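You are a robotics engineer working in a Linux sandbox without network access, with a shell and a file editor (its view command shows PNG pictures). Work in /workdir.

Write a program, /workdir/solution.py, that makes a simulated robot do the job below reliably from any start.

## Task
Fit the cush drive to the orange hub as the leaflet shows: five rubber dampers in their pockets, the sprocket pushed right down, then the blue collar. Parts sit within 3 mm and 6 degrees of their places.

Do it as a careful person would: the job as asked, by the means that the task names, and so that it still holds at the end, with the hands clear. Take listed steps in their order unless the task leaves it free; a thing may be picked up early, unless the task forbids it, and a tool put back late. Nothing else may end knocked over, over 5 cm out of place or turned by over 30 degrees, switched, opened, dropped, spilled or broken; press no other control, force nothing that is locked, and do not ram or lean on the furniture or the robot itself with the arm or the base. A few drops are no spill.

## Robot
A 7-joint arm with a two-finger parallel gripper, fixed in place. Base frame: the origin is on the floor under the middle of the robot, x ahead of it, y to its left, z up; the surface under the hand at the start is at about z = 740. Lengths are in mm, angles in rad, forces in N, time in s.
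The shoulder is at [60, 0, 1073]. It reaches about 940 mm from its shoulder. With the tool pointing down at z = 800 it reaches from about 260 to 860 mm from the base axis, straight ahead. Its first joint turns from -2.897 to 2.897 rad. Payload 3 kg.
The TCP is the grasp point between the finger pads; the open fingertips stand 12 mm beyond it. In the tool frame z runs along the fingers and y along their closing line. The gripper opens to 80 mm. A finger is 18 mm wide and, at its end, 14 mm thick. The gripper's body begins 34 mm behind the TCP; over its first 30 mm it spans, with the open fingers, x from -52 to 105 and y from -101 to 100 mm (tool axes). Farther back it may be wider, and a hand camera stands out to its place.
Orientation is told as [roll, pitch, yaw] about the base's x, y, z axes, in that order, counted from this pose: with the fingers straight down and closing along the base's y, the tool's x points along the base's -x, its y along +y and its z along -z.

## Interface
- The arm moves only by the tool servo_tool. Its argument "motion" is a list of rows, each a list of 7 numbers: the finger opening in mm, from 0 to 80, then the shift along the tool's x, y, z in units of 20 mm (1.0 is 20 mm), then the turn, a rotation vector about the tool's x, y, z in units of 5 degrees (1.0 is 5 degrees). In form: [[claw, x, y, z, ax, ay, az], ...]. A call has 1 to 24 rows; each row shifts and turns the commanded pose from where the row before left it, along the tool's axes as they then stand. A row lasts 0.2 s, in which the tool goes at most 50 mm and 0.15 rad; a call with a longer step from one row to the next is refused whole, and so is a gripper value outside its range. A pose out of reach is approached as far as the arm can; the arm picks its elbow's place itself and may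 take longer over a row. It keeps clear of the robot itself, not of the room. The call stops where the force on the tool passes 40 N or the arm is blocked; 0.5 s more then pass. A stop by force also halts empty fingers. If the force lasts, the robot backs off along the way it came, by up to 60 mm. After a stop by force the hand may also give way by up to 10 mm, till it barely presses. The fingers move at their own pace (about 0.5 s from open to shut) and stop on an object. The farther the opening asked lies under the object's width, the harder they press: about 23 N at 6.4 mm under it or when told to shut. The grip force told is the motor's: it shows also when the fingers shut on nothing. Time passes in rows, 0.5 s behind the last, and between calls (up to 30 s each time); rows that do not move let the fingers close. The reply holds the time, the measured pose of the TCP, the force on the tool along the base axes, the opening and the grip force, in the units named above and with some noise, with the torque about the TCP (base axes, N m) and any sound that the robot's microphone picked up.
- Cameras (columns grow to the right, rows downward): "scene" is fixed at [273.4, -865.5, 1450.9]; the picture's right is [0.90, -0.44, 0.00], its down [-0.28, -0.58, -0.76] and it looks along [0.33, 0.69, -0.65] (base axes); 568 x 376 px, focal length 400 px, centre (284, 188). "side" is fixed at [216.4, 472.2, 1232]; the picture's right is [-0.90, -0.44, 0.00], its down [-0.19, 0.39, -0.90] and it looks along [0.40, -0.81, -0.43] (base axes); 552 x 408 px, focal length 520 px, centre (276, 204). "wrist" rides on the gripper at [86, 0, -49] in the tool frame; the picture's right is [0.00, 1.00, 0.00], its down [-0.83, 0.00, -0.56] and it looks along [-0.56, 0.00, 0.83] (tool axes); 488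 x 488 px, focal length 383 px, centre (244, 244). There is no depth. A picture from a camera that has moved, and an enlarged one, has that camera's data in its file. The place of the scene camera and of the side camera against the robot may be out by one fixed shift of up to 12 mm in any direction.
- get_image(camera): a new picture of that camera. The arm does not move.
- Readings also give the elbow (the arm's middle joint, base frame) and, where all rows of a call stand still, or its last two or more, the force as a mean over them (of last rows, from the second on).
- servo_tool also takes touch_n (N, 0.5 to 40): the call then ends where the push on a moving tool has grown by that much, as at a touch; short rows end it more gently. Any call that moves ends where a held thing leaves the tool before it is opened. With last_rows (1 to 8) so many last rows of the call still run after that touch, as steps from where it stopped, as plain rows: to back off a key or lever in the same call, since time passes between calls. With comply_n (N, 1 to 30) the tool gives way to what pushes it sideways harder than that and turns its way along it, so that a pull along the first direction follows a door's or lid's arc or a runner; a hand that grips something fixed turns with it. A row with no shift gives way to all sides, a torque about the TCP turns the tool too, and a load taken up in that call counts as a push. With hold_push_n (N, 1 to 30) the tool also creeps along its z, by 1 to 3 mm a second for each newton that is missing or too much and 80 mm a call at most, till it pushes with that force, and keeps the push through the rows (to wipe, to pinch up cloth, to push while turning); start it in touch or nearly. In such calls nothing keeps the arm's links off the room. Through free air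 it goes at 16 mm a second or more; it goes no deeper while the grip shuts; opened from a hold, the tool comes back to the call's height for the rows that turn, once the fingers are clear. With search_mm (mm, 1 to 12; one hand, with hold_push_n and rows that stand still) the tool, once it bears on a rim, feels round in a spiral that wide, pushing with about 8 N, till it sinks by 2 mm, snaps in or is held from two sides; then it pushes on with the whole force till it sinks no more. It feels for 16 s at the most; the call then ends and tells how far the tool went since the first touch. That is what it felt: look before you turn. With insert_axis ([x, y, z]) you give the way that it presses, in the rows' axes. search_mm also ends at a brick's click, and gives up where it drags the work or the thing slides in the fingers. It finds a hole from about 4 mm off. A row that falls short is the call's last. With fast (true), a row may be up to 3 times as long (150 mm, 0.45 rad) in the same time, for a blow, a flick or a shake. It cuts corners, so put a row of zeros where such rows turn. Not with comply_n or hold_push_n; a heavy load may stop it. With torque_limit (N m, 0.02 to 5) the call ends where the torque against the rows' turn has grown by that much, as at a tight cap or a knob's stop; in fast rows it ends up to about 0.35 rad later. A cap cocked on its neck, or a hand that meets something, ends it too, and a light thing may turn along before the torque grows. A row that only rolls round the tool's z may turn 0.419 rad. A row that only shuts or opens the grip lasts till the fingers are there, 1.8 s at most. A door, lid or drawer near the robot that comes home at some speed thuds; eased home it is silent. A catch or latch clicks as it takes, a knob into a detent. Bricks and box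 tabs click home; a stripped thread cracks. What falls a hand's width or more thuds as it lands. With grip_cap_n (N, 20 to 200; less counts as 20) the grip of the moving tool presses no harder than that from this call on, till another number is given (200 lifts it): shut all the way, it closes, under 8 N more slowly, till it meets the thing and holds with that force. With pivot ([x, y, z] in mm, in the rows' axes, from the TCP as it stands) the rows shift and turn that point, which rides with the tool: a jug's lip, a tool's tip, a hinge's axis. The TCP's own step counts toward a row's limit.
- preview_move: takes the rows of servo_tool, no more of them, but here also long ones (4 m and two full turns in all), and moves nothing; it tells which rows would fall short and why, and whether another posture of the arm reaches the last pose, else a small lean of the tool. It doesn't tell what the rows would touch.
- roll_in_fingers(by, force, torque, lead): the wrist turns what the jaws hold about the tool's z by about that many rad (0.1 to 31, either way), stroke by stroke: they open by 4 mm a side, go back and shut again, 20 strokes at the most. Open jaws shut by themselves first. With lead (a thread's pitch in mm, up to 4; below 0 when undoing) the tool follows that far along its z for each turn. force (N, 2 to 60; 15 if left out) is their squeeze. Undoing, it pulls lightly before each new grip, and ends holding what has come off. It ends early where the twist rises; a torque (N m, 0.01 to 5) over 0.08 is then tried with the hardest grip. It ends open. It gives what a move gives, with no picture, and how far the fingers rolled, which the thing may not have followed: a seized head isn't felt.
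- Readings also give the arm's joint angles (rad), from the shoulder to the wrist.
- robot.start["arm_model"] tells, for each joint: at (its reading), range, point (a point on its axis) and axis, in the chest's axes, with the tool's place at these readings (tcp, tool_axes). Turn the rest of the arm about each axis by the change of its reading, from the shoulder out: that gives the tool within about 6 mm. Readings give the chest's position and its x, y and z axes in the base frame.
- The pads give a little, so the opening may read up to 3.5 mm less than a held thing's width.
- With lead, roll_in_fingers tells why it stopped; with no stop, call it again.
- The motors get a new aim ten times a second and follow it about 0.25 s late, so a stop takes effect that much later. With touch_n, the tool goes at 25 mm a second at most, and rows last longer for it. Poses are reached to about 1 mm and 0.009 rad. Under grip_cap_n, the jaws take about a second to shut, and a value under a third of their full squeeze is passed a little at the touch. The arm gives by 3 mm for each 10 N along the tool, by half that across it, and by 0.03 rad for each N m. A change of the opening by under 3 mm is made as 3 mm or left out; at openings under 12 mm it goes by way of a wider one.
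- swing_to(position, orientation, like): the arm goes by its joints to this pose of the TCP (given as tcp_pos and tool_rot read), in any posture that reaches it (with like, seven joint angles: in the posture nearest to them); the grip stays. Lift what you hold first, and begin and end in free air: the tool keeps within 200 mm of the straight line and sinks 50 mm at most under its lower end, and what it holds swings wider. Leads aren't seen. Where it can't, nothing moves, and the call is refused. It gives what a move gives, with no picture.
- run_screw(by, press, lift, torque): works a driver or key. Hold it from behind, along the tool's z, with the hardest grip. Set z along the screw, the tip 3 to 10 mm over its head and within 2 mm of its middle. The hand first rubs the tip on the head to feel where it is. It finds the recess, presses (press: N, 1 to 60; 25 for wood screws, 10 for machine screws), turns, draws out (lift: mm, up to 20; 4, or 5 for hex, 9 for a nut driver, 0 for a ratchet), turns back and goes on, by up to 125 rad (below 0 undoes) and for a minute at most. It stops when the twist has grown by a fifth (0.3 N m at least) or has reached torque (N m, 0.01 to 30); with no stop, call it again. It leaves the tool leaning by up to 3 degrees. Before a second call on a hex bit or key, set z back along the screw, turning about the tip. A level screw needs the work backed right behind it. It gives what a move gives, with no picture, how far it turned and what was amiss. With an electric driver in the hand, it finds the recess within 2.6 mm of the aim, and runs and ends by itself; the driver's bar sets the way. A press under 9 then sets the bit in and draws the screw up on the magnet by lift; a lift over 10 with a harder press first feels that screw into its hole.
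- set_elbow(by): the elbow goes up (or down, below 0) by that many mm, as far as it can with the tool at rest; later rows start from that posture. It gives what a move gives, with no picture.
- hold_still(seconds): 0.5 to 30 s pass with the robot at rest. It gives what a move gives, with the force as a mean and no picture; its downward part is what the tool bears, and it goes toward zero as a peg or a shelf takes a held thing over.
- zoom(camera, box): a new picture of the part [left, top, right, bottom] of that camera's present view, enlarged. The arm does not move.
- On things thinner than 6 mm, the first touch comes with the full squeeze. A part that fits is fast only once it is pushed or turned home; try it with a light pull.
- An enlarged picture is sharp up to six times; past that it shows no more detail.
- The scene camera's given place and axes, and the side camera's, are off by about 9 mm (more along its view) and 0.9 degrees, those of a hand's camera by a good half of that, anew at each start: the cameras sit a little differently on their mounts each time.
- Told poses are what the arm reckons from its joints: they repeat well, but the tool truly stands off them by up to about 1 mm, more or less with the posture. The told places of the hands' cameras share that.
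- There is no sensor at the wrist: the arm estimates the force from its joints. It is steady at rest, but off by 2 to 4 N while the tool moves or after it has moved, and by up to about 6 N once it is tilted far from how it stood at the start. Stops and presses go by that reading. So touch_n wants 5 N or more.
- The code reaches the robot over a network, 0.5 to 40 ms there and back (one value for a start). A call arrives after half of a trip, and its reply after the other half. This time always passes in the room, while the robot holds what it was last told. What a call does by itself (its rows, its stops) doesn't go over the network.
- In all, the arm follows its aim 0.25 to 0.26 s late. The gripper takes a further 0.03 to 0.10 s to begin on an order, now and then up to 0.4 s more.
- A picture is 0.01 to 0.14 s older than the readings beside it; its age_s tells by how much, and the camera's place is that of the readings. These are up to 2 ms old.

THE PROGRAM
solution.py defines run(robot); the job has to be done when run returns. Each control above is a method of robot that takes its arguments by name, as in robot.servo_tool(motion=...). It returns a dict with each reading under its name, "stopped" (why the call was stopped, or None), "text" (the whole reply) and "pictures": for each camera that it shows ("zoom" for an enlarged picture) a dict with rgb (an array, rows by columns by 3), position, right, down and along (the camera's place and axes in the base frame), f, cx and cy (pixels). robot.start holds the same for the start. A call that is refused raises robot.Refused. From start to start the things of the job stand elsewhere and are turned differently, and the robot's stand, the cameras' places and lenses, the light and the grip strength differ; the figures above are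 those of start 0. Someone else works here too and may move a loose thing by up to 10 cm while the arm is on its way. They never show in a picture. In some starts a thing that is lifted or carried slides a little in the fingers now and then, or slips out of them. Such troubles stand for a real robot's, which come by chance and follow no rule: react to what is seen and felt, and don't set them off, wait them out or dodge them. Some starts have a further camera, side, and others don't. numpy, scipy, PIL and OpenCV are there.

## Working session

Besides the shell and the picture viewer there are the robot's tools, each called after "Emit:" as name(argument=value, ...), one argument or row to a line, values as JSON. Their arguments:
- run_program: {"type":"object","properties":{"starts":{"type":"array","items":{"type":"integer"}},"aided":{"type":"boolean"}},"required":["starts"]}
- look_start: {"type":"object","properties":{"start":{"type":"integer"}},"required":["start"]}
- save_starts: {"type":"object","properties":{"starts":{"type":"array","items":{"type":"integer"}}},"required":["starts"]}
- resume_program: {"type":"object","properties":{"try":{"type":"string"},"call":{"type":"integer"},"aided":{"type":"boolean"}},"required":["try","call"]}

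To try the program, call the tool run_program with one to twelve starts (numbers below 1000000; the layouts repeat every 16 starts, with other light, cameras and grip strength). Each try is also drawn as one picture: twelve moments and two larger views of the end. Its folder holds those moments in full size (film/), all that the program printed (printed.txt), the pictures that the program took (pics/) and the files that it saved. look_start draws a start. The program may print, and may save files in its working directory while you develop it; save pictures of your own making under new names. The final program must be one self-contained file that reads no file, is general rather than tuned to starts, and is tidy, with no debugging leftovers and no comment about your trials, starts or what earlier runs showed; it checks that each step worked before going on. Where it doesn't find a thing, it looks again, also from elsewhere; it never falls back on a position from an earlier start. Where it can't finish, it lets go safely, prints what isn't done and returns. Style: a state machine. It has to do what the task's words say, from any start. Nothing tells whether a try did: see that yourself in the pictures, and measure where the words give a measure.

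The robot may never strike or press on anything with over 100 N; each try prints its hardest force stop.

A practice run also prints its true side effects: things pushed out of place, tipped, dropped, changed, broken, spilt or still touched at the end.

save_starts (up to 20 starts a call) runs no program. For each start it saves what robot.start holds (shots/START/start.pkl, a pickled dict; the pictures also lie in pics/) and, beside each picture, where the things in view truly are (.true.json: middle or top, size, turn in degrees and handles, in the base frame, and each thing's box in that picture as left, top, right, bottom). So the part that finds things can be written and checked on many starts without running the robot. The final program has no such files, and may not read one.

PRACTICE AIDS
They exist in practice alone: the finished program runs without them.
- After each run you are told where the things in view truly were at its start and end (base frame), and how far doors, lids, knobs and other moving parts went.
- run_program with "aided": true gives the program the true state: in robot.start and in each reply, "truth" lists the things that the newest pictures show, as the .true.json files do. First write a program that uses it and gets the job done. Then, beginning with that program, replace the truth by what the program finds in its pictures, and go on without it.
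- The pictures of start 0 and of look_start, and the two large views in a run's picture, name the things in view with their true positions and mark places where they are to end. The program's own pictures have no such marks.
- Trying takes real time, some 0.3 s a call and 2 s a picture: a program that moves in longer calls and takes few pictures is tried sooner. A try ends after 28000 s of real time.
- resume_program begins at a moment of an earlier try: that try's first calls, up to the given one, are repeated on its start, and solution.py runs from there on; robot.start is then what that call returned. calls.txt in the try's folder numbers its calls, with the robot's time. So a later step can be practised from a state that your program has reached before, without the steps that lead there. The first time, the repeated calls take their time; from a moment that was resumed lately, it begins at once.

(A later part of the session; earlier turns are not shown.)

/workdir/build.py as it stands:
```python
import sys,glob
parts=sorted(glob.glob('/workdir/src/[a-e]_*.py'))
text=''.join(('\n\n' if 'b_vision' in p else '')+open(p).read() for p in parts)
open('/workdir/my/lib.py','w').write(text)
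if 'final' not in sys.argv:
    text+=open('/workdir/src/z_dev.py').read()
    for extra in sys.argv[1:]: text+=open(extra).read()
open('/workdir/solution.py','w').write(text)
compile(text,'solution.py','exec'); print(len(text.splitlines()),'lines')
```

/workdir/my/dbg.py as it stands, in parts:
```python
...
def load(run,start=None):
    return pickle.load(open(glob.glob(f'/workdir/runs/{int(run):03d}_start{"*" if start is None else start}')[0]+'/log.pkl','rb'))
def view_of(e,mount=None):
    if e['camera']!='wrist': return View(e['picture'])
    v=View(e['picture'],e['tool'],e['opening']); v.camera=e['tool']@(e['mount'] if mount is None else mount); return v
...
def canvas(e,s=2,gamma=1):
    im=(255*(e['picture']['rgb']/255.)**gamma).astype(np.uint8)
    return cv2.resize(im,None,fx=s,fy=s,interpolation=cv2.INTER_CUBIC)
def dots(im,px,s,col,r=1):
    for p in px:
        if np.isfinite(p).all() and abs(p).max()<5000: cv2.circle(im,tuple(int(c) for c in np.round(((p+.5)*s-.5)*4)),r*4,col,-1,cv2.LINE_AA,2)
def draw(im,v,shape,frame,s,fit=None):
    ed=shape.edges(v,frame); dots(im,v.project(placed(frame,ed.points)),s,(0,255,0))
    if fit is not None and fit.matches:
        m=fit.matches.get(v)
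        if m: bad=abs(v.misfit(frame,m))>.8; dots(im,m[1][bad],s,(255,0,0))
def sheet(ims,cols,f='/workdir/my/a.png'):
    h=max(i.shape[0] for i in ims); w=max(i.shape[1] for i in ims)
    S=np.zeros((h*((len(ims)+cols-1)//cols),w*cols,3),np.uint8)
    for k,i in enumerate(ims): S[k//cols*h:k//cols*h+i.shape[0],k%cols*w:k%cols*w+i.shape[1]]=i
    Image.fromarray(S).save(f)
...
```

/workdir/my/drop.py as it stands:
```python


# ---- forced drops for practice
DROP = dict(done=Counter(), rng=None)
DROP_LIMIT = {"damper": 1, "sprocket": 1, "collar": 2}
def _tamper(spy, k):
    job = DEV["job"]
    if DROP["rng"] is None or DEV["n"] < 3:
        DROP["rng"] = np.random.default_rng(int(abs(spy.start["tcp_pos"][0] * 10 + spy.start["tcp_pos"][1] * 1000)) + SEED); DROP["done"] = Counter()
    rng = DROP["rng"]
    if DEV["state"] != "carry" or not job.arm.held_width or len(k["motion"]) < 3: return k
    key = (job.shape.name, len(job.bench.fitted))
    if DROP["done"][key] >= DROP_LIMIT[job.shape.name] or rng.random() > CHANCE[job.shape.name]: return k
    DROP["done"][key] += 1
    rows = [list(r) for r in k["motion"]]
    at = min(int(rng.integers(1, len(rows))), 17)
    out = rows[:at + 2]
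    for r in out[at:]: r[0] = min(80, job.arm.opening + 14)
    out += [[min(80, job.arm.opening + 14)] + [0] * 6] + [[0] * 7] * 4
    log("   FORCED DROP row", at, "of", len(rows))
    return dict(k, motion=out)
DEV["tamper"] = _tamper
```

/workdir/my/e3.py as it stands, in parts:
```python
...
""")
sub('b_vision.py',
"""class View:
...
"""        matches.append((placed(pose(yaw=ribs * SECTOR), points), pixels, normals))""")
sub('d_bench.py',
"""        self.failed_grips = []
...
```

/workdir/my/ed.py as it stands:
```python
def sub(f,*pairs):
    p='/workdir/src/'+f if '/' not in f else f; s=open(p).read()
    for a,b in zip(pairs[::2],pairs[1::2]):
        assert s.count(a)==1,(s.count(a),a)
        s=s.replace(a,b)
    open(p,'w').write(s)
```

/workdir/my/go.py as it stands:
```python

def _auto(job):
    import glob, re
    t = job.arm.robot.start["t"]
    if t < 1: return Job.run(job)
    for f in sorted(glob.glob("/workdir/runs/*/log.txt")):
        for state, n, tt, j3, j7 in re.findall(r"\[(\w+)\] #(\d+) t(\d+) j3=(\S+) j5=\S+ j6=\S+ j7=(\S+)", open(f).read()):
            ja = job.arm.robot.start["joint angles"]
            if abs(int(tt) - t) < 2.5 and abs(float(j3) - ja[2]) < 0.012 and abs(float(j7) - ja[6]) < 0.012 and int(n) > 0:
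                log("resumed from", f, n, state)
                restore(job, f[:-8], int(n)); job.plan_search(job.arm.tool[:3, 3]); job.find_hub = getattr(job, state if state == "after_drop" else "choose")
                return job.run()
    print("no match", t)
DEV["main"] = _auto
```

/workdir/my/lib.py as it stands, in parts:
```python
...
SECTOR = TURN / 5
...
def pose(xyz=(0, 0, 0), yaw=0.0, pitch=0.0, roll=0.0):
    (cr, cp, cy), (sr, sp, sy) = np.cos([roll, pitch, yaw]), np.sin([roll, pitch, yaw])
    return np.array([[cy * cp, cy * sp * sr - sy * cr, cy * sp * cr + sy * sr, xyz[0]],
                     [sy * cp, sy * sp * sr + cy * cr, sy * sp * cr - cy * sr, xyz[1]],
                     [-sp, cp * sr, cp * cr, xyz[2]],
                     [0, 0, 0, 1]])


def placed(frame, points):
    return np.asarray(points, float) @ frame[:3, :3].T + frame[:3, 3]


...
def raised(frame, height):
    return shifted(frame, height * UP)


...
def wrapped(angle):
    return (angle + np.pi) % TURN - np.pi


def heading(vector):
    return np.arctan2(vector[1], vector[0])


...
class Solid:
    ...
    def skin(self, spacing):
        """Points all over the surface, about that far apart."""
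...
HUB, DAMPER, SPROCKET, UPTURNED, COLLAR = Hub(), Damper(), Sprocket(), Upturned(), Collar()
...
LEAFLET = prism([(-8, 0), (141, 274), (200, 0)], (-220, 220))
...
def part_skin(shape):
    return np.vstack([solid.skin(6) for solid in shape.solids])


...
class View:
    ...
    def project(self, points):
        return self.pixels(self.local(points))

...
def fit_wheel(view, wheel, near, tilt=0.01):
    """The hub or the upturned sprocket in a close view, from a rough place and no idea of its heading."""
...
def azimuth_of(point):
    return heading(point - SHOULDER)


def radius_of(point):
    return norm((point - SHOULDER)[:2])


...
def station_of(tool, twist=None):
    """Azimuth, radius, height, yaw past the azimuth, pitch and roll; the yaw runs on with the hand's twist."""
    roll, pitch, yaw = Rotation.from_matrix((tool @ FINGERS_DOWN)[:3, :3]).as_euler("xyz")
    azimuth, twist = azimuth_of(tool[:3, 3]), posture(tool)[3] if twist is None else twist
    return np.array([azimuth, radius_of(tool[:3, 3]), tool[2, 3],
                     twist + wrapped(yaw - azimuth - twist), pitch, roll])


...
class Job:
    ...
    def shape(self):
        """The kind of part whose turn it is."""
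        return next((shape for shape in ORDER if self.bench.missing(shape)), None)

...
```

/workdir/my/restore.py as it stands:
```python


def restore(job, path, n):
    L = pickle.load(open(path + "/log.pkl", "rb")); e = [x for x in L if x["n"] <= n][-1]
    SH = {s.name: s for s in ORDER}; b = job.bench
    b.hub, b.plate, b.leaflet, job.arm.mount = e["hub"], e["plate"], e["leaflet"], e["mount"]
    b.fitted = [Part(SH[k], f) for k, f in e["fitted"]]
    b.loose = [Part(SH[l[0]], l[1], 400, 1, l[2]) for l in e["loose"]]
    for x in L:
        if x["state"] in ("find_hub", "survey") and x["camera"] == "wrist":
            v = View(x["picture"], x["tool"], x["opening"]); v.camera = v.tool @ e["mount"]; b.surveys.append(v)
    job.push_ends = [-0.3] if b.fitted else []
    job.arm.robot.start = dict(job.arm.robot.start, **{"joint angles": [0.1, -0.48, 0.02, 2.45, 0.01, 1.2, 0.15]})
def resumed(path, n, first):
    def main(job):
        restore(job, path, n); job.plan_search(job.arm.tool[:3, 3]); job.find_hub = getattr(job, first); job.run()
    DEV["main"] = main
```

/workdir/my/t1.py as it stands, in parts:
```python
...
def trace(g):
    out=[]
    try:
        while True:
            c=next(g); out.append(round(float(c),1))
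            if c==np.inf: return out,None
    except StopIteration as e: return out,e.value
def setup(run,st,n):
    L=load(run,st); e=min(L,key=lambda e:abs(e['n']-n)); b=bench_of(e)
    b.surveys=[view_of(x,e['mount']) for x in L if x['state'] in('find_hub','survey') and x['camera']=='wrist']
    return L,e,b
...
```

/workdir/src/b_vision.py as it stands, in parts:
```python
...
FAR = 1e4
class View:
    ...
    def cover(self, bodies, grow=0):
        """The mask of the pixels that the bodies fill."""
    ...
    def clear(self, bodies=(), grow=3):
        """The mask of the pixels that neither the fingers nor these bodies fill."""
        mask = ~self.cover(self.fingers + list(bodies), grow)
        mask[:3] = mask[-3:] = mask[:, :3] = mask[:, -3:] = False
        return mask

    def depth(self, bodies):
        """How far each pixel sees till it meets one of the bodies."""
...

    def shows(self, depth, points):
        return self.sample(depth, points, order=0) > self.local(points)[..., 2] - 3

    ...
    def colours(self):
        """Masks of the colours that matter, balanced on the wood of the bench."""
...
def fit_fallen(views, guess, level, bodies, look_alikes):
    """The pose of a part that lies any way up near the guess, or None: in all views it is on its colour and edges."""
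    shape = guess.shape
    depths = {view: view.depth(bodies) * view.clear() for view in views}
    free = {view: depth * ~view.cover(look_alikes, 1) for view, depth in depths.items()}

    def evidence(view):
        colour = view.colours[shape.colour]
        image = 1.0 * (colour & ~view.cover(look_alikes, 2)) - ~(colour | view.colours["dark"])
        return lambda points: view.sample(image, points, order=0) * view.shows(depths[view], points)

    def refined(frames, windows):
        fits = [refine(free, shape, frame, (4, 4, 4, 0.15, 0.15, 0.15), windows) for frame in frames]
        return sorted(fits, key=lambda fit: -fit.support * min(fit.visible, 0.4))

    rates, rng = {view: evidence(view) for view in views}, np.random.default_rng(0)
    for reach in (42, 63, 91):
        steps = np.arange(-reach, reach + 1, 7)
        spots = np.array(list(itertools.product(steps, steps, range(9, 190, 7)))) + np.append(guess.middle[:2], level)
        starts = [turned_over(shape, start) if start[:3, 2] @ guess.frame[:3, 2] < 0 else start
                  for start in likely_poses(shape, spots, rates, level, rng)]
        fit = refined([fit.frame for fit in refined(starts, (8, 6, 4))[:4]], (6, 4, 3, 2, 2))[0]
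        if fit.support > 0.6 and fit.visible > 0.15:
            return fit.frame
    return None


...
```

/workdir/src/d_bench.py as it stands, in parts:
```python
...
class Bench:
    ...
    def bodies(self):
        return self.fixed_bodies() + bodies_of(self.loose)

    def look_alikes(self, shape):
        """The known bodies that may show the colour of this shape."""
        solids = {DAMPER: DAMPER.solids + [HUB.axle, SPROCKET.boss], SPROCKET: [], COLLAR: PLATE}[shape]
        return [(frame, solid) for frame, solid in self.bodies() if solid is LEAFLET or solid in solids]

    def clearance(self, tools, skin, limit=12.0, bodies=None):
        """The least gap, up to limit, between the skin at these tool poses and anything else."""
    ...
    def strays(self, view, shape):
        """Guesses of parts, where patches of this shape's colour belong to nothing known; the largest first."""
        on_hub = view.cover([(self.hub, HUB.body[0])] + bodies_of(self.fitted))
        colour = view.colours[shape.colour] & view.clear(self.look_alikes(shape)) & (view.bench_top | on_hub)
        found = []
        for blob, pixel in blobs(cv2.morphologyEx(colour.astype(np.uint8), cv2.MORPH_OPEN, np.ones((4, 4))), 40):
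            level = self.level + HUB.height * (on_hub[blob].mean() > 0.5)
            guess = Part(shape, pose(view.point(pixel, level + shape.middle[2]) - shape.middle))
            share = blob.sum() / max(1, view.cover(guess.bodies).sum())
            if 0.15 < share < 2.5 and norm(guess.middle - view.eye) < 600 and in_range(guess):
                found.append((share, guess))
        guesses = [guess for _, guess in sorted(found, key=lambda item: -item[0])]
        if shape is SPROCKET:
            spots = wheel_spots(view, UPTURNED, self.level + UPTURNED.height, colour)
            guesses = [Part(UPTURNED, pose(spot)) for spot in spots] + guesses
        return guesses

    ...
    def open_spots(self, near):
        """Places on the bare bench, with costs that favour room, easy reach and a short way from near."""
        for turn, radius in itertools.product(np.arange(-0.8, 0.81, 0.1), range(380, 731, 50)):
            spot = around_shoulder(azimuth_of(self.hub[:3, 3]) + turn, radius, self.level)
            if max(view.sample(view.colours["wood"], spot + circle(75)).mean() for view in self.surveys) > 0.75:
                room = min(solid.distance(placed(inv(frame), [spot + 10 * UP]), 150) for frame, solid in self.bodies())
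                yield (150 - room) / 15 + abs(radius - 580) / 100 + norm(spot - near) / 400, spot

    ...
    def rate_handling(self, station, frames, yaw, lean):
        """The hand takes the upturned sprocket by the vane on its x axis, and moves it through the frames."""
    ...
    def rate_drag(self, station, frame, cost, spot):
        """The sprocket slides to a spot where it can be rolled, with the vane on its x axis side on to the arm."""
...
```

```bash
cd /workdir && OMP_NUM_THREADS=1 timeout 280 python3 my/t_fall.py 25 > my/fall_before.txt 2>&1; cat > my/p.py <<'EOF'
from ed import sub
sub('b_vision.py',
'''    def shows(self, depth, points):''','''    def foremost(self, bodies, among, grow):
        """The mask of the pixels where none of those among stands in front of one of the bodies."""
        mask = self.depth(bodies) < np.minimum(self.depth(among) + 1, FAR)
        return cv2.dilate(mask.astype(np.uint8), np.ones((2 * grow + 1,) * 2, np.uint8)) > 0

    def shows(self, depth, points):''',
'''depth * ~view.cover(look_alikes, 1) for''','''depth * ~view.foremost(look_alikes, bodies, 1) for''',
'''(colour & ~view.cover(look_alikes, 2))''','''(colour & ~view.foremost(look_alikes, bodies, 2))''')
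sub('d_bench.py',
'''        colour = view.colours[shape.colour] & view.clear(self.look_alikes(shape)) & (view.bench_top | on_hub)
''','''        known = view.foremost(self.look_alikes(shape), self.bodies(), 3)
        colour = view.colours[shape.colour] & view.clear() & ~known & (view.bench_top | on_hub)
''')
EOF
(cd my && python3 p.py) && python3 build.py && OMP_NUM_THREADS=1 timeout 280 python3 my/t_fall.py 25 > my/fall_after.txt 2>&1; paste -d'\n' my/fall_before.txt my/fall_after.txt | sed 's/sup.* vis[0-9.]* //' | cut -c1-170
```

```text
1975 lines
0 025_start22 #114 d 5v guess[482.  82. 754.] [482.  79. 758.] t90 | [482.0, 79.0, 759.0] t90 err0.8 cpu12.2
0 025_start22 #114 d 5v guess[482.  82. 754.] [482.  79. 758.] t90 | [482.0, 79.0, 759.0] t90 err0.8 cpu7.4
1 025_start22 #201 d 5v guess[609. 192. 758.] [609. 191. 758.] t90 | [609.0, 191.0, 759.0] t90 err0.6 cpu13.2
1 025_start22 #201 d 5v guess[609. 192. 758.] [609. 191. 758.] t90 | [609.0, 191.0, 759.0] t90 err0.6 cpu13.8
2 025_start23 #323 c 5v guess[ 577. -312.  748.] [ 574. -308.  756.] t90 | [574.0, -308.0, 756.0] t90 err0.5 cpu4.4
2 025_start23 #323 c 5v guess[ 577. -312.  748.] [ 574. -308.  756.] t90 | [574.0, -308.0, 756.0] t90 err0.5 cpu6.4
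3 025_start24 #183 d 5v guess[532. 413. 754.] [531. 412. 754.] t0 | [531.0, 411.0, 754.0] t0 err0.6 cpu14.6
3 025_start24 #183 d 5v guess[532. 413. 754.] [531. 412. 754.] t0 | [531.0, 411.0, 754.0] t0 err0.6 cpu17.0
4 025_start24 #233 d 5v guess[675. 435. 839.] [683. 438. 842.] t91 | [684.0, 437.0, 841.0] t90 err1.3 cpu10.0
4 025_start24 #233 d 5v guess[675. 435. 839.] [683. 438. 842.] t90 | [684.0, 437.0, 841.0] t90 err1.3 cpu17.1
5 025_start24 #265 d 5v guess[392. 477. 759.] [392. 476. 759.] t90 | [393.0, 476.0, 759.0] t90 err0.7 cpu8.8
5 025_start24 #265 d 5v guess[392. 477. 759.] [392. 476. 759.] t90 | [393.0, 476.0, 759.0] t90 err0.7 cpu13.3
6 025_start24 #298 d 5v guess[381. 485. 759.] [381. 485. 759.] t90 | [381.0, 485.0, 759.0] t90 err0.2 cpu12.7
6 025_start24 #298 d 5v guess[381. 485. 759.] [381. 485. 759.] t90 | [381.0, 485.0, 759.0] t90 err0.2 cpu13.2
7 025_start24 #431 s 5v guess[633. 244. 775.] [622. 192. 769.] t0 | [622.0, 191.0, 768.0] t0 err1.1 cpu19.9
7 025_start24 #431 s 5v guess[633. 244. 775.] [622. 192. 769.] t0 | [622.0, 191.0, 768.0] t0 err1.1 cpu18.9
8 025_start24 #551 c 5v guess[654. 310. 834.] [648. 318. 853.] t0 | [648.0, 317.0, 853.0] t0 err0.9 cpu9.0
8 025_start24 #551 c 5v guess[654. 310. 834.] [648. 318. 853.] t0 | [648.0, 317.0, 853.0] t0 err0.8 cpu11.8
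9 025_start25 #77 d 5v guess[434. 448. 754.] [431. 444. 759.] t90 | [430.0, 444.0, 759.0] t90 err1.1 cpu12.9
9 025_start25 #77 d 5v guess[434. 448. 754.] [431. 444. 759.] t90 | [430.0, 444.0, 759.0] t90 err1.1 cpu9.0
10 025_start25 #336 s 5v guess[719. 207. 774.] [744. 159. 769.] t0 | [743.0, 160.0, 768.0] t0 err1.7 cpu10.1
10 025_start25 #336 s 5v guess[719. 207. 774.] [744. 159. 769.] t0 | [743.0, 160.0, 768.0] t0 err1.7 cpu12.4
11 025_start26 #93 d 5v guess[292. 570. 838.] [291. 568. 838.] t52 | [291.0, 568.0, 838.0] t52 err0.4 cpu14.5
11 025_start26 #93 d 5v guess[292. 570. 838.] [291. 568. 838.] t52 | [291.0, 568.0, 838.0] t52 err0.4 cpu12.6
12 025_start27 #228 d 5v guess[632. 388. 837.] [632. 388. 837.] t0 | [588.0, 367.0, 818.0] t0 err52.9 cpu28.7
12 025_start27 #228 d 5v guess[632. 388. 837.] [632. 388. 837.] t0 | [588.0, 367.0, 818.0] t0 err52.9 cpu47.2
13 025_start27 #247 d 5v guess[688. 281. 753.] [649. 302. 845.] t1 | [649.0, 302.0, 846.0] t0 err1.1 cpu14.3
13 025_start27 #247 d 5v guess[688. 281. 753.] [649. 302. 845.] t0 | [649.0, 302.0, 846.0] t0 err1.1 cpu21.4
14 025_start27 #377 c 5v guess[693. 317. 832.] [674. 321. 852.] t1 | [674.0, 321.0, 853.0] t0 err1.1 cpu8.7
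14 025_start27 #377 c 5v guess[693. 317. 832.] [674. 321. 852.] t0 | [674.0, 321.0, 853.0] t0 err1.1 cpu13.3
15 025_start29 #143 d 5v guess[603. 316. 839.] [600. 331. 838.] t0 | [600.0, 331.0, 838.0] t0 err0.6 cpu7.2
15 025_start29 #143 d 5v guess[603. 316. 839.] [600. 331. 838.] t0 | [600.0, 331.0, 838.0] t0 err0.6 cpu18.0
16 025_start29 #235 d 5v guess[896. 355. 755.] [896. 360. 759.] t90 | [896.0, 360.0, 759.0] t90 err0.5 cpu13.1
16 025_start29 #235 d 5v guess[896. 355. 755.] [896. 360. 759.] t90 | [896.0, 360.0, 759.0] t90 err0.5 cpu14.5
17 025_start29 #257 d 5v guess[631. 318. 839.] [631. 318. 839.] t0 | [588.0, 296.0, 818.0] t0 err52.8 cpu24.8
17 025_start29 #257 d 5v guess[631. 318. 839.] [631. 318. 839.] t0 | [588.0, 296.0, 818.0] t0 err52.8 cpu32.2
18 025_start29 #282 d 5v guess[631. 318. 839.] [631. 318. 839.] t0 | [588.0, 296.0, 818.0] t0 err52.0 cpu36.2
18 025_start29 #282 d 5v guess[631. 318. 839.] [631. 318. 839.] t0 | [588.0, 296.0, 818.0] t0 err52.0 cpu40.4
19 025_start29 #317 d 4v guess[899. 359. 755.] [896. 360. 759.] t90 | [896.0, 360.0, 759.0] t90 err0.5 cpu9.3
19 025_start29 #317 d 4v guess[899. 359. 755.] [896. 360. 759.] t90 | [896.0, 360.0, 759.0] t90 err0.5 cpu8.2
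```

```bash
cd /workdir && python3 build.py my/restore.py my/go.py
```

```text
2006 lines
```

Emit:
resume_program(
  try="025_start26",
  call=330,
  aided=true,
)

```text
start 26: the program ran to its end; ended at 718 s after 92 calls; force stops 0; side effects: none; picture: runs/027_start26/film.png
truly, at the start (base frame, mm): rubber damper middle [127.0, 464.0, 754.0], turned 44.0 degrees; rubber damper middle [211.0, 706.0, 754.0], turned 158.0 degrees; rubber damper middle [109.0, 372.0, 754.0], turned 45.0 degrees; rubber damper middle [-11.0, 520.0, 754.0], turned 88.0 degrees; rubber damper middle [33.0, 680.0, 754.0], turned -91.0 degrees; sprocket flange middle [324.0, 394.0, 768.0], turned 17.0 degrees; axle collar middle [633.0, 652.0, 749.0], turned -98.0 degrees
truly, at the end (base frame, mm): rubber damper middle [293.0, 576.0, 818.0], turned -18.0 degrees; rubber damper middle [223.0, 627.0, 818.0], turned 125.0 degrees; rubber damper middle [207.0, 576.0, 818.0], turned -162.0 degrees; rubber damper middle [277.0, 627.0, 818.0], turned 54.0 degrees; rubber damper middle [250.0, 544.0, 818.0], turned -90.0 degrees; sprocket flange middle [250.0, 590.0, 837.0], turned 72.0 degrees; axle collar middle [250.0, 590.0, 874.0], turned -140.0 degrees; leaflet middle [212.0, 888.0, 873.0], turned 6.0 degrees
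The cush drive is fitted.
after_drop@None#0 sprocket z959 hub54
{'search': 4, 'turn_over': 2} real 64
```

Emit:
resume_program(
  try="025_start25",
  call=347,
  aided=true,
)

```text
start 25: the program ran to its end; ended at 759 s after 115 calls; force stops 0; side effects: none; picture: runs/028_start25/film.png
truly, at the start (base frame, mm): rubber damper middle [439.0, 295.0, 754.0], turned -101.0 degrees; rubber damper middle [649.0, 438.0, 754.0], turned -114.0 degrees; rubber damper middle [341.0, 393.0, 754.0], turned 80.0 degrees; rubber damper middle [457.0, 561.0, 754.0], turned 42.0 degrees; rubber damper middle [512.0, 458.0, 754.0], turned -168.0 degrees; sprocket flange middle [743.0, 160.0, 768.0], turned 99.0 degrees; axle collar middle [556.0, 175.0, 749.0], turned -4.0 degrees
truly, at the end (base frame, mm): rubber damper middle [639.0, 318.0, 818.0], turned 9.0 degrees; rubber damper middle [561.0, 279.0, 818.0], turned -136.0 degrees; rubber damper middle [601.0, 357.0, 818.0], turned 81.0 degrees; rubber damper middle [553.0, 332.0, 818.0], turned 152.0 degrees; rubber damper middle [614.0, 270.0, 818.0], turned -63.0 degrees; sprocket flange middle [594.0, 311.0, 837.0], turned 27.0 degrees; axle collar middle [594.0, 311.0, 874.0], turned 12.0 degrees; leaflet middle [885.0, 482.0, 873.0], turned -38.0 degrees
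The cush drive is fitted.
after_drop@None#0 sprocket z959 hub25; after_drop@carry#48 sprocket z921 hub208; held#66 s sup0.92 d4mm 0deg; held#97 c sup0.90 d4mm 0deg
{'search': 5, 'turn_over': 2} real 88
```

Emit:
resume_program(
  try="025_start24",
  call=562,
  aided=true,
)

```text
start 24: the program ran to its end; ended at 1010 s after 49 calls; force stops 0; side effects: none; picture: runs/029_start24/film.png
truly, at the start (base frame, mm): rubber damper middle [560.0, 341.0, 754.0], turned -131.0 degrees; rubber damper middle [572.0, 445.0, 754.0], turned -167.0 degrees; rubber damper middle [384.0, 449.0, 754.0], turned -140.0 degrees; rubber damper middle [492.0, 674.0, 754.0], turned 47.0 degrees; rubber damper middle [593.0, 602.0, 754.0], turned -147.0 degrees; sprocket flange middle [622.0, 191.0, 768.0], turned 152.0 degrees; axle collar middle [784.0, 82.0, 749.0], turned 22.0 degrees
truly, at the end (base frame, mm): rubber damper middle [686.0, 341.0, 818.0], turned -63.0 degrees; rubber damper middle [710.0, 389.0, 818.0], turned 9.0 degrees; rubber damper middle [623.0, 403.0, 818.0], turned 153.0 degrees; rubber damper middle [672.0, 427.0, 818.0], turned 82.0 degrees; rubber damper middle [632.0, 349.0, 818.0], turned -135.0 degrees; sprocket flange middle [665.0, 382.0, 837.0], turned -117.0 degrees; axle collar middle [665.0, 382.0, 874.0], turned 52.0 degrees; leaflet middle [805.0, 647.0, 873.0], turned -36.0 degrees
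The cush drive is fitted.
after_drop@None#0 collar z929 hub22; fallen#21 c 5v [651.  319.4 853.2] y-2.3 t0.6 | true [651.0, 319.0, 853.0] y34.0 t0
{'search': 1, 'examine': 1} real 46
```

```bash
cd /workdir && cat > my/seed.py <<'EOF'
SEED = 11; CHANCE = {"damper": 0.25, "sprocket": 1, "collar": 0.7}
EOF
python3 build.py my/drop.py my/seed.py
```

```text
1998 lines
```

Emit:
run_program(
  starts=[30,31,32,33,34,35,36,37],
  aided=true,
)

```text
start 30: the program ran to its end; ended at 761 s after 429 calls; force stops 0; side effects: none; picture: runs/030_start30/film.png
truly, at the start (base frame, mm): rubber damper middle [441.0, 357.0, 754.0], turned -126.0 degrees; rubber damper middle [503.0, 527.0, 754.0], turned 17.0 degrees; rubber damper middle [362.0, 531.0, 754.0], turned -130.0 degrees; rubber damper middle [422.0, 645.0, 754.0], turned 49.0 degrees; rubber damper middle [537.0, 708.0, 754.0], turned -52.0 degrees; sprocket flange middle [756.0, 362.0, 768.0], turned 23.0 degrees; axle collar middle [705.0, 140.0, 749.0], turned -155.0 degrees
truly, at the end (base frame, mm): rubber damper middle [553.0, 474.0, 818.0], turned 152.0 degrees; rubber damper middle [639.0, 460.0, 818.0], turned 10.0 degrees; rubber damper middle [562.0, 420.0, 818.0], turned -135.0 degrees; rubber damper middle [614.0, 411.0, 818.0], turned -63.0 degrees; rubber damper middle [602.0, 498.0, 818.0], turned 81.0 degrees; sprocket flange middle [831.0, 436.0, 768.0], turned 178.0 degrees; axle collar middle [705.0, 140.0, 749.0], turned -155.0 degrees; leaflet middle [870.0, 619.0, 873.0], turned -35.0 degrees
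Not fitted: 1 x sprocket, 1 x collar
after_drop@carry#66 damper z933 hub54; fallen#86 d 5v none at [555. 440. 837.]; fallen#106 d 5v [562.8 420.5 817.2] y-134.6 t0.9 | true [561.0, 420.0, 818.0] y-135.0 t0; after_drop@carry#175 damper z930 hub167; fallen#195 d 5v [411.3 505.9 758.1] y-132.8 t89.8 | true [410.0, 505.0, 759.0] y-125.0 t90; after_drop@carry#298 sprocket z959 hub1; give_up@choose#428 sprocket z1008 hub170
{'search': 42, 'examine': 3, 'set_aside': 3, 'turn_over': 3} real 757

start 31: the program ran to its end; ended at 487 s after 328 calls; force stops 0; side effects: none; picture: runs/030_start31/film.png
truly, at the start (base frame, mm): rubber damper middle [457.0, 246.0, 754.0], turned 148.0 degrees; rubber damper middle [397.0, 333.0, 754.0], turned -121.0 degrees; rubber damper middle [335.0, 407.0, 754.0], turned 11.0 degrees; rubber damper middle [405.0, 481.0, 754.0], turned -123.0 degrees; rubber damper middle [543.0, 498.0, 754.0], turned -77.0 degrees; sprocket flange middle [578.0, 119.0, 768.0], turned -9.0 degrees; axle collar middle [716.0, -9.0, 749.0], turned 50.0 degrees
truly, at the end (base frame, mm): rubber damper middle [615.0, 270.0, 818.0], turned -63.0 degrees; rubber damper middle [562.0, 279.0, 818.0], turned -135.0 degrees; rubber damper middle [639.0, 318.0, 818.0], turned 9.0 degrees; rubber damper middle [553.0, 332.0, 818.0], turned 153.0 degrees; rubber damper middle [601.0, 357.0, 818.0], turned 80.0 degrees; sprocket flange middle [594.0, 312.0, 837.0], turned -45.0 degrees; axle collar middle [594.0, 311.0, 874.0], turned 65.0 degrees; leaflet middle [872.0, 539.0, 873.0], turned -25.0 degrees
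The cush drive is fitted.
calibration error 0.49 z823.0; missed#66 damper; after_drop@carry#179 damper z908 hub84; after_drop@carry#225 sprocket z958 hub24; fallen#246 s 5v [603.  186.4 791.4] y-114.9 t36.7 | true [603.0, 186.0, 792.0] y-55.0 t36; after_drop@carry#295 collar z804 hub299
{'search': 7, 'examine': 1, 'set_aside': 1} real 355

start 32: the program ran to its end; ended at 723 s after 452 calls; force stops 0; side effects: none; picture: runs/030_start32/film.png
truly, at the start (base frame, mm): rubber damper middle [515.0, -94.0, 754.0], turned -168.0 degrees; rubber damper middle [616.0, -54.0, 754.0], turned 144.0 degrees; rubber damper middle [562.0, 58.0, 754.0], turned 48.0 degrees; rubber damper middle [664.0, 41.0, 754.0], turned 25.0 degrees; rubber damper middle [733.0, -80.0, 754.0], turned 129.0 degrees; sprocket flange middle [567.0, -418.0, 768.0], turned -165.0 degrees; axle collar middle [577.0, -563.0, 749.0], turned -63.0 degrees
truly, at the end (base frame, mm): rubber damper middle [544.0, -250.0, 818.0], turned -180.0 degrees; rubber damper middle [627.0, -223.0, 818.0], turned 36.0 degrees; rubber damper middle [576.0, -294.0, 818.0], turned -107.0 degrees; rubber damper middle [628.0, -277.0, 818.0], turned -35.0 degrees; rubber damper middle [576.0, -207.0, 818.0], turned 108.0 degrees; sprocket flange middle [590.0, -250.0, 837.0], turned -162.0 degrees; axle collar middle [590.0, -250.0, 874.0], turned -50.0 degrees; leaflet middle [938.0, -316.0, 873.0], turned -92.0 degrees
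The cush drive is fitted.
calibration error 0.31 z821.5; held#39 d sup0.85 d2mm 7deg; after_drop@carry#97 damper z831 hub250; after_drop@carry#115 damper z924 hub61; fallen#135 d 5v [ 542.6 -222.4  841.8] y-86.2 t14.1 | true [543.0, -223.0, 844.0] y-86.0 t14; held#167 d sup0.98 d2mm 6deg; after_drop@carry#200 damper z895 hub105; fallen#221 d 5v [ 625.8 -129.   756.8] y47.9 t90.0 | true [626.0, -130.0, 759.0] y153.0 t90; after_drop@carry#249 damper z920 hub75; held#291 d sup0.85 d25mm 44deg; fallen#315 d 5v [639.6  57.5 756.8] y-0.6 t89.8 | true [640.0, 57.0, 759.0] y96.0 t90; after_drop@carry#375 sprocket z919 hub169; after_drop@carry#419 collar z913 hub285
{'search': 6, 'examine': 3, 'set_aside': 4} real 539

start 33: the program ran to its end; ended at 618 s after 386 calls; force stops 0; side effects: none; picture: runs/030_start33/film.png
truly, at the start (base frame, mm): rubber damper middle [465.0, 305.0, 754.0], turned -150.0 degrees; rubber damper middle [658.0, 268.0, 754.0], turned 1.0 degrees; rubber damper middle [556.0, 402.0, 754.0], turned 123.0 degrees; rubber damper middle [797.0, 445.0, 754.0], turned 39.0 degrees; rubber damper middle [761.0, 226.0, 754.0], turned 59.0 degrees; sprocket flange middle [448.0, 59.0, 768.0], turned 137.0 degrees; axle collar middle [657.0, -237.0, 749.0], turned -155.0 degrees
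truly, at the end (base frame, mm): rubber damper middle [576.0, 106.0, 818.0], turned -108.0 degrees; rubber damper middle [627.0, 177.0, 818.0], turned 36.0 degrees; rubber damper middle [575.0, 194.0, 818.0], turned 109.0 degrees; rubber damper middle [544.0, 150.0, 818.0], turned -180.0 degrees; rubber damper middle [627.0, 123.0, 818.0], turned -37.0 degrees; sprocket flange middle [590.0, 150.0, 837.0], turned 126.0 degrees; axle collar middle [590.0, 150.0, 874.0], turned -127.0 degrees; leaflet middle [922.0, 96.0, 873.0], turned -91.0 degrees
The cush drive is fitted.
after_drop@carry#39 damper z933 hub56; fallen#59 d 5v [574.2 193.2 831.2] y117.4 t39.0 | true [574.0, 193.0, 832.0] y117.0 t38; noinsert#166 damper; after_drop@carry#292 sprocket z956 hub111; after_drop@carry#337 collar z917 hub128; after_drop@carry#353 collar z918 hub1
{'search': 4, 'examine': 1, 'set_aside': 4} real 455

start 34: the program ran to its end; ended at 1029 s after 570 calls; force stops 0; side effects: none; picture: runs/030_start34/film.png
truly, at the start (base frame, mm): rubber damper middle [364.0, 442.0, 754.0], turned -32.0 degrees; rubber damper middle [475.0, 518.0, 754.0], turned -117.0 degrees; rubber damper middle [246.0, 549.0, 754.0], turned 81.0 degrees; rubber damper middle [384.0, 642.0, 754.0], turned 59.0 degrees; rubber damper middle [491.0, 650.0, 754.0], turned -167.0 degrees; sprocket flange middle [648.0, 234.0, 768.0], turned 35.0 degrees; axle collar middle [816.0, 128.0, 749.0], turned 97.0 degrees
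truly, at the end (base frame, mm): rubber damper middle [580.0, 376.0, 818.0], turned -63.0 degrees; rubber damper middle [518.0, 438.0, 818.0], turned 153.0 degrees; rubber damper middle [526.0, 385.0, 818.0], turned -135.0 degrees; rubber damper middle [566.0, 462.0, 818.0], turned 81.0 degrees; rubber damper middle [604.0, 424.0, 818.0], turned 9.0 degrees; sprocket flange middle [559.0, 417.0, 837.0], turned 27.0 degrees; axle collar middle [559.0, 417.0, 874.0], turned 140.0 degrees; leaflet middle [802.0, 654.0, 873.0], turned -59.0 degrees
The cush drive is fitted.
after_drop@carry#37 damper z856 hub173; fallen#58 d 5v [464.4 623.3 758. ] y-6.1 t89.9 | true [464.0, 624.0, 759.0] y50.0 t90; after_drop@carry#69 damper z932 hub41; fallen#89 d 5v [545.6 463.  837.5] y21.1 t0.2 | true [545.0, 463.0, 838.0] y21.0 t0; fallen#154 d 5v none at [599. 418. 837.]; fallen#173 d 5v none at [516. 432. 837.]; fallen#202 d 5v [464.5 623.2 758.2] y115.4 t90.0 | true [464.0, 624.0, 759.0] y50.0 t90; held#284 d sup0.93 d4mm 12deg; after_drop@carry#301 damper z929 hub218; held#344 d sup0.96 d4mm 13deg; after_drop@set_aside#345 damper z788 hub274; fallen#365 d 5v [225.7 573.5 758.3] y97.3 t90.2 | true [225.0, 574.0, 759.0] y154.0 t90; fallen#386 d 5v [265. 538. 758.] y-169.9 t89.8 | true [265.0, 538.0, 759.0] y107.0 t90; after_drop@carry#416 damper z929 hub59; after_drop@carry#477 sprocket z959 hub1; fallen#497 s 5v [598.8 302.  795.4] y-174.2 t49.9 | true [599.0, 302.0
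{'search': 14, 'examine': 8, 'set_aside': 6} real 836

start 35: the program ran to its end; ended at 536 s after 340 calls; force stops 0; side effects: none; picture: runs/030_start35/film.png
truly, at the start (base frame, mm): rubber damper middle [497.0, -75.0, 754.0], turned 108.0 degrees; rubber damper middle [717.0, -144.0, 754.0], turned -165.0 degrees; rubber damper middle [519.0, 44.0, 754.0], turned 125.0 degrees; rubber damper middle [618.0, 95.0, 754.0], turned 14.0 degrees; rubber damper middle [710.0, 5.0, 754.0], turned 167.0 degrees; sprocket flange middle [440.0, -264.0, 768.0], turned -119.0 degrees; axle collar middle [662.0, -335.0, 749.0], turned -118.0 degrees
truly, at the end (base frame, mm): rubber damper middle [544.0, -200.0, 818.0], turned 180.0 degrees; rubber damper middle [628.0, -173.0, 818.0], turned 36.0 degrees; rubber damper middle [576.0, -244.0, 818.0], turned -108.0 degrees; rubber damper middle [628.0, -227.0, 818.0], turned -36.0 degrees; rubber damper middle [575.0, -156.0, 818.0], turned 107.0 degrees; sprocket flange middle [590.0, -200.0, 837.0], turned -90.0 degrees; axle collar middle [590.0, -200.0, 874.0], turned 118.0 degrees; leaflet middle [926.0, -142.0, 873.0], turned -74.0 degrees
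The cush drive is fitted.
calibration error 0.28 z823.0; missed#124 damper; after_drop@carry#135 damper z868 hub107; after_drop@carry#223 sprocket z955 hub137; after_drop@carry#268 collar z916 hub76; fallen#296 c 5v [ 647.3 -299.3  748.7] y-89.0 t1.0 | true [647.0, -299.0, 749.0] y-118.0 t0; held#306 c sup0.63 d2mm 6deg; after_drop@carry#307 collar z915 hub51
{'search': 4, 'examine': 1, 'set_aside': 1} real 441

start 36: the program ran to its end; ended at 639 s after 403 calls; force stops 0; side effects: none; picture: runs/030_start36/film.png
truly, at the start (base frame, mm): rubber damper middle [462.0, -99.0, 754.0], turned 88.0 degrees; rubber damper middle [692.0, -189.0, 754.0], turned 179.0 degrees; rubber damper middle [441.0, 34.0, 754.0], turned -45.0 degrees; rubber damper middle [541.0, 16.0, 754.0], turned 1.0 degrees; rubber damper middle [639.0, 36.0, 754.0], turned 103.0 degrees; sprocket flange middle [592.0, -389.0, 768.0], turned 113.0 degrees; axle collar middle [545.0, -549.0, 749.0], turned 95.0 degrees
truly, at the end (base frame, mm): rubber damper middle [576.0, -156.0, 818.0], turned 109.0 degrees; rubber damper middle [544.0, -200.0, 818.0], turned -180.0 degrees; rubber damper middle [576.0, -243.0, 818.0], turned -108.0 degrees; rubber damper middle [627.0, -173.0, 818.0], turned 36.0 degrees; rubber damper middle [627.0, -227.0, 818.0], turned -36.0 degrees; sprocket flange middle [590.0, -200.0, 837.0], turned 126.0 degrees; axle collar middle [590.0, -200.0, 874.0], turned 135.0 degrees; leaflet middle [901.0, -175.0, 873.0], turned -94.0 degrees
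The cush drive is fitted.
after_drop@carry#37 damper z932 hub56; fallen#58 d 5v [ 633.8 -169.2  838.4] y-116.4 t90.1 | true [634.0, -169.0, 838.0] y-117.0 t90; fallen#91 d 5v [575.5 263.  758.9] y-156.6 t90.4 | true [576.0, 263.0, 759.0] y-151.0 t90; held#132 d sup0.99 d10mm 24deg; held#191 d sup1.00 d2mm 3deg; held#231 d sup1.00 d28mm 180deg; fallen#252 d 5v [590.8 235.2 759.1] y112.2 t89.9 | true [591.0, 235.0, 759.0] y115.0 t90; held#266 d sup1.00 d2mm 4deg; after_drop@carry#310 sprocket z955 hub161; after_drop@carry#354 collar z915 hub194; after_drop@carry#370 collar z914 hub232
{'search': 4, 'examine': 3, 'set_aside': 4} real 528

start 37: the program ran to its end; ended at 429 s after 300 calls; force stops 0; side effects: none; picture: runs/030_start37/film.png
truly, at the start (base frame, mm): rubber damper middle [399.0, 239.0, 754.0], turned -148.0 degrees; rubber damper middle [408.0, 461.0, 754.0], turned -123.0 degrees; rubber damper middle [324.0, 434.0, 754.0], turned 48.0 degrees; rubber damper middle [280.0, 571.0, 754.0], turned -97.0 degrees; rubber damper middle [573.0, 532.0, 754.0], turned 68.0 degrees; sprocket flange middle [684.0, 307.0, 768.0], turned 59.0 degrees; axle collar middle [583.0, 137.0, 749.0], turned 123.0 degrees
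truly, at the end (base frame, mm): rubber damper middle [530.0, 427.0, 818.0], turned 81.0 degrees; rubber damper middle [491.0, 349.0, 818.0], turned -135.0 degrees; rubber damper middle [568.0, 389.0, 818.0], turned 9.0 degrees; rubber damper middle [482.0, 403.0, 818.0], turned 152.0 degrees; rubber damper middle [544.0, 341.0, 818.0], turned -64.0 degrees; sprocket flange middle [524.0, 382.0, 837.0], turned -45.0 degrees; axle collar middle [524.0, 382.0, 874.0], turned 138.0 degrees; leaflet middle [757.0, 637.0, 873.0], turned -37.0 degrees
The cush drive is fitted.
after_drop@carry#91 damper z833 hub257; after_drop@carry#222 sprocket z957 hub99; fallen#243 s 5v [644.  334.4 790.9] y81.2 t33.9 | true [644.0, 335.0, 791.0] y65.0 t34
{'search': 2, 'examine': 1, 'set_aside': 2} real 304
```

```bash
cd /workdir && for d in runs/01[1-7]* runs/02[345]* runs/030*; do [ -f $d/log.txt ] && echo "$(basename $d) $(grep -h "calibration error" $d/log.txt | tail -1 | sed 's/.*error//') $(grep -h "mount" $d/log.txt | head -1 | sed 's/.*mount//; s/leaflet.*//') $(grep -h "ends" $d/log.txt | tail -1)"; done | awk '{print}' | cut -c1-150; grep -c LEANT runs/030*/log.txt
```

```text
013_start10  0.37 z824.5  [-2.7 -1.1  6.7  2.4  6.1  3.6]     ends [-0.5 -0.6 -0.7 -0.6 -0.5 -0.1  0. ]
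013_start11  0.41 z824.1  [-0.1 -3.7 -0.3  0.1  2.6  3.5]     ends [-0.4 -0.3 -0.3 -0.2 -0.4  0.3]
013_start12  0.28 z823.8  [10.2  1.7 -1.3  5.  -1.   1.4]     ends [-0.2 -0.3 -0.2 -0.3 -0.1  0.6  0.4]
013_start13  0.31 z824.3  [-0.5  3.   0.7 -8.9 -0.9 -1.9]     ends [-0.4 -0.6 -0.6 -0.6 -0.7  0.2  0.2]
013_start14  0.25 z823.7  [-3.6 -2.6  3.7 -0.2 -8.8  5.6]     ends [-0.8 -0.6 -0.5 -0.6 -0.3  0.3  0.1]
013_start15  0.24 z823.2  [-0.8  0.9 -4.6  8.9 -2.9 -4.7]     ends [0.4 0.3 0.4 0.4 0.2 1.1 1.1]
013_start8  0.24 z824.4  [ -0.2   1.    4.5   0.2 -10.    3.9]     ends [-0.7 -0.6 -0.6 -0.8 -0.6  0.2  0.1]
014_start1  0.32 z823.1  [ 0.1  4.4 -2.7  1.2  1.   0.9]     ends [0.2 0.3 0.6 0.3 0.2]
014_start2  0.16 z824.2  [-1.7  0.1 -1.9  2.5 -4.3 -5.7]     ends [-0.1 -0.2 -0.3  0.1  0.3]
014_start3  0.27 z823.6  [ 7.6 -0.2 -3.4 -8.1  5.8 -2.7]     ends [-0.5 -0.6 -0.5 -0.3 -0.1]
014_start4  0.25 z823.7  [ 0.6  2.3 -6.8  2.3 -5.2 -7.9]     ends [-0.   0.1 -0.1 -0.1]
015_start3   
016_start3   [ 7.6 -0.2 -3.4 -8.1  5.8 -2.7]     ends [-0.3  0.5  0.3]
017_start16  0.27 z823.6  [ 2.4 -0.8  2.6  8.   0.   0.4]     ends [-0.4 -0.3 -0.3 -0.3 -0.3]
017_start17  0.36 z824.5  [  6.5   4.2 -10.2  10.6  -7.3   4.5]     ends [-0.7 -0.4 -0.8 -0.5 -0.8]
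017_start18  0.31 z824.3  [-6.2  0.6  3.5 -2.5 -2.8  6.1]     ends [-0.5 -0.5 -0.2 -0.4 -0.5  0.1  0. ]
017_start19  0.26 z824.5  [-4.8  0.2 -3.4 -7.5 -6.6 -6.6]     ends [-0.6 -0.5 -0.5 -0.4 -0.4]
017_start20  0.29 z823.9  [ 8.2 -1.8 -4.7  7.4 -3.3 -5.2]     ends [-0.2 -0.6 -0.4 -0.3]
017_start21  0.30 z824.4  [-1.1 -1.1  1.8  5.2  1.6  0.7]     ends [-0.9 -0.8]
023_start100  0.39 z824.6  [ 2.6  4.9 -9.8 -6.5 -4.3 -9.1]     ends [-1.2 -1.2 -1.2 -1.1 -1.1 -0.5 -0.4]
023_start101  0.37 z823.4  [  2.2   2.6   6.   -2.3 -13.9  -0.1]     ends [-0.6 -0.5 -0.7 -0.5 -0.4  0.1  0.3]
023_start102  0.27 z823.7  [ 3.9 -2.1  7.4 -3.  -5.3  3.3]     ends [-0.2 -0.  -0.1 -0.2 -0.1  0.5  0.5]
023_start103  0.30 z824.3  [  4.1   5.2  -4.    2.   -0.6 -13.4]     ends [-0.9 -0.8 -0.5 -0.9 -0.8 -0.2 -0.2]
023_start104  0.40 z823.5  [ -1.3  -0.7   4.9 -10.   -4.3  -4.3]     ends [-0.2 -0.2  0.   0.  -0.4  0.4  0.5]
023_start105  0.66 z823.1  [-0.2  3.3 -1.   6.  -5.8 -8.7]     ends [-0.6 -0.5 -0.3 -0.1 -0.9  0.2  0.1]
023_start106  0.54 z823.9  [ 5.8 -5.5 -1.7  0.4  0.6  4.4]     ends [-0.3 -0.2 -0.1  0.  -0.3  0.3  0.4]
023_start107  0.30 z823.9  [ 1.8 -1.2 -0.4  5.8  2.  16.2]     ends [-0.3 -0.4 -0.5 -0.4 -0.3  0.6  0.5]
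023_start96  0.17 z822.9  [ 4.9 -3.2 -6.4 12.7 -6.1 -1.6]     ends [ 0.1  0.2  0.1 -0.1  0.1  0.8  0.7]
023_start97  0.32 z824.1  [ 0.1  2.2 12.   0.5 -2.2  0.6]     ends [-0.2 -0.3 -0.6 -0.4 -0.5  0.4  0.2]
023_start98  0.33 z823.7  [-0.2  4.9 -6.   1.3  4.8  3.9]     ends [0.2 0.2 0.6 0.3 0.3 1.1 0.8]
023_start99  0.17 z824.1  [-3.9 -1.  -0.6  6.3 -4.6  5.3]     ends [-0.7 -0.7 -0.8 -0.8 -0.3 -0.  -0.1]
024_start108  0.28 z824.2  [ 3.8 -4.3 -0.4 -1.4 10.1  5.9]     ends [ 0.1  0.1  0.  -0.1  0.1  0.6  0.5]
024_start109  0.26 z823.4  [ 5.8  5.2  2.   9.9  9.2 -1.1]     ends [-0.   0.2 -0.5 -0.4  0.8  0.8  0.6]
024_start110  0.22 z824.9  [ -8.4  -2.5  12.6 -11.1  -1.1   0.2]     ends [-1.1 -1.  -1.3 -1.  -1.3 -0.8 -1. ]
024_start111  0.42 z823.7  [ -0.    0.6 -10.1  -5.6   0.8   3.1]     ends [-0.2 -0.1 -0.  -0.1 -0.1  0.6  0.4]
024_start112  0.20 z824.8  [ 1.1 -1.8  4.4 11.3  0.6 13.4]     ends [-0.9 -0.9 -0.9 -0.9 -1.  -0.2 -0.4]
024_start113  0.39 z824.2  [ 2.  -4.1 -1.4  3.5  1.2 -6.2]     ends [-0.5 -0.5 -0.9 -0.6 -0.9 -0.2 -0.3]
024_start114  0.37 z824.6  [ 0.3 -1.7  6.5 -4.5  4.1 -2.3]     ends [-0.8 -1.1 -0.9 -0.9 -1.  -0.2 -0.3]
024_start115  0.27 z823.7  [ 3.5  1.1 -2.  -0.1  4.3  6. ]     ends [ 0.1 -0.3 -0.1 -0.1 -0.2  0.8  0.4]
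024_start116  0.27 z824.3  [ 2.1  5.1  0.3 -5.4  1.7 -1.5]     ends [-1.1 -1.1 -1.2 -1.1 -0.8 -0.4 -0.5]
024_start117  0.31 z824.2  [-1.5 -0.2  5.4  7.2  5.8  8.7]     ends [-0.6 -0.8 -0.5 -0.5 -0.4  0.2  0.2]
024_start118  0.29 z823.6  [-8.3 -2.7  7.9  1.4  1.6  1. ]     ends [0.2 0.2 0.2 0.2 0.2 0.9 1. ]
024_start119  0.25 z823.8  [-3.1 -2.4  5.1 -1.8  3.9  4.4]     ends [-0.6 -0.6 -0.4 -0.7 -0.6  0.1  0.1]
025_start22  0.31 z823.8  [ 1.6 -2.4  6.6  5.9  2.5 11.8]     ends [ 0.  -0.1 -0.2 -0.3  0.1  0.6  0.5]
025_start23  0.28 z823.3  [ 1.8  0.1 -4.   2.9 -3.9  5.6]     ends [-0.2 -0.4 -0.2 -0.2 -0.2  0.4  0.5]
025_start24  0.32 z824.7  [-7.3 -3.2  7.3  9.1 -2.8  2. ]     ends [-1.  -1.1 -0.9 -0.9 -1.1 -0.3]
025_start25  0.29 z824.1  [ 0.7  3.6 -2.6 -2.9  9.  -3.8]     ends [-0.4 -0.3 -0.3 -0.3 -0.5]
025_start26  0.25 z824.4  [-4.7 -5.5  4.6  1.6 -5.5 10.3]     ends [-0.2 -0.4 -0.3 -0.3 -0.4]
025_start27  0.20 z823.2  [-1.9 -1.8  0.8  0.3 -4.2  6.3]     ends [0.5 0.3 0.2 0.3 0.2 0.7 0.9]
025_start28  0.38 z824.8  [ 3.5 -1.1  2.7  2.9 -5.3  5. ]     ends [-1.3 -0.7 -1.1 -0.9 -1.2 -0.3 -0.4]
025_start29  0.28 z824.6  [ 3.1 -1.3  0.2 -1.2 -9.1  2.2]     ends [-1.  -1.  -0.9 -1. ]
030_start30  0.33 z823.0  [ 1.1 -2.1 -4.3 -8.3 -3.6 -3.5]     ends [1.3 1.3 1.5 0.9 0.9]
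030_start31  0.49 z823.0  [-3.1 -1.4 -3.3 -0.3 -3.1 -5.5]     ends [0.8 0.8 0.8 0.6 0.9 1.4 1.2]
030_start32  0.31 z821.5  [ -5.5   2.3   0.2   3.1  -0.  -14.2]     ends [0.7 0.7 1.  0.7 0.9 1.4 1.3]
030_start33  0.35 z823.5  [ 5.8 -3.2 -9.5 -9.4  3.2 -6.7]     ends [0.3 0.1 0.1 0.1 0.  0.9 0.7]
030_start34  0.21 z823.5  [ 6.4  7.1 -2.2 -0.6 -4.6  8.1]     ends [-0.1  0.1 -0.3 -0.  -0.2  0.5  0.6]
030_start35  0.28 z823.0  [11.   2.  -4.6 -7.1  2.7 -1.2]     ends [0.4 0.7 0.6 0.5 0.6 1.3 1.1]
030_start36  0.24 z823.9  [-4.   1.1  4.7 -1.3  4.3 -1.1]     ends [-0.4 -0.1 -0.  -0.2 -0.3  0.3  0.5]
030_start37  0.23 z824.0  [-3.8  2.6 13.6 -3.2 -3.3  2.9]     ends [-1.  -0.8 -0.9 -0.9 -0.8 -0.4 -0.2]
runs/030_start30/log.txt:0
runs/030_start31/log.txt:0
runs/030_start32/log.txt:0
runs/030_start33/log.txt:0
runs/030_start34/log.txt:0
runs/030_start35/log.txt:0
runs/030_start36/log.txt:0
runs/030_start37/log.txt:0
```

```bash
cd /workdir && cat > my/t2.py <<'EOF'
from t1 import *
L=load(30,30); es=[e for e in L if e['state']=='turn_over']; ims=[]
L,e,b=setup(30,30,es[0]['n']); v=view_of(e)
fit=fit_wheel(v,UPTURNED,e['guess'][1][:3,3],tilt=0.05); s=station_of(e['tool']); print(fit.support,fit.frame[:3,3],radius_of(fit.frame[:3,3]),b.clearance([raised(fit.frame,5)],part_skin(UPTURNED)))
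im=canvas(e,1.3); draw(im,v,UPTURNED,fit.frame,1.3); dots(im,v.project(placed(b.leaflet,LEAFLET.skin(8))),1.3,(255,0,0)); sheet([im],1)
frames=[fit.frame@pose(yaw=k*SECTOR) for k in range(5)]
print(Counter(len(trace(b.rate_drag(s,f,c,sp))[0]) for c,sp in list(b.open_spots(fit.frame[:3,3]))[::3] for f in frames))
for k,f in enumerate(frames):
    print('%.0f'%np.degrees(wrapped(heading(f[:3,0])-azimuth_of(f[:3,3]))),[trace(b.rate_handling(s,[f,f],y,l))[0] for y in (0,np.pi) for l in np.radians((-45,-30,0,30,45))])
EOF
cd my && OMP_NUM_THREADS=1 timeout 570 python3 t2.py
```

```text
0.6120689655172413 [830.63 435.08 772.15] 884.9676737716167 -29.998417349835563
Counter({1: 81, 2: 54})
22 [[inf], [inf], [inf], [inf], [inf], [inf], [inf], [inf], [inf], [inf]]
94 [[inf], [inf], [inf], [inf], [inf], [inf], [inf], [inf], [inf], [inf]]
166 [[inf], [2.2, inf], [inf], [inf], [inf], [inf], [inf], [inf], [2.2, inf], [inf]]
-122 [[inf], [inf], [inf], [inf], [inf], [inf], [inf], [inf], [inf], [inf]]
-50 [[inf], [inf], [inf], [inf], [inf], [inf], [inf], [inf], [inf], [inf]]
```

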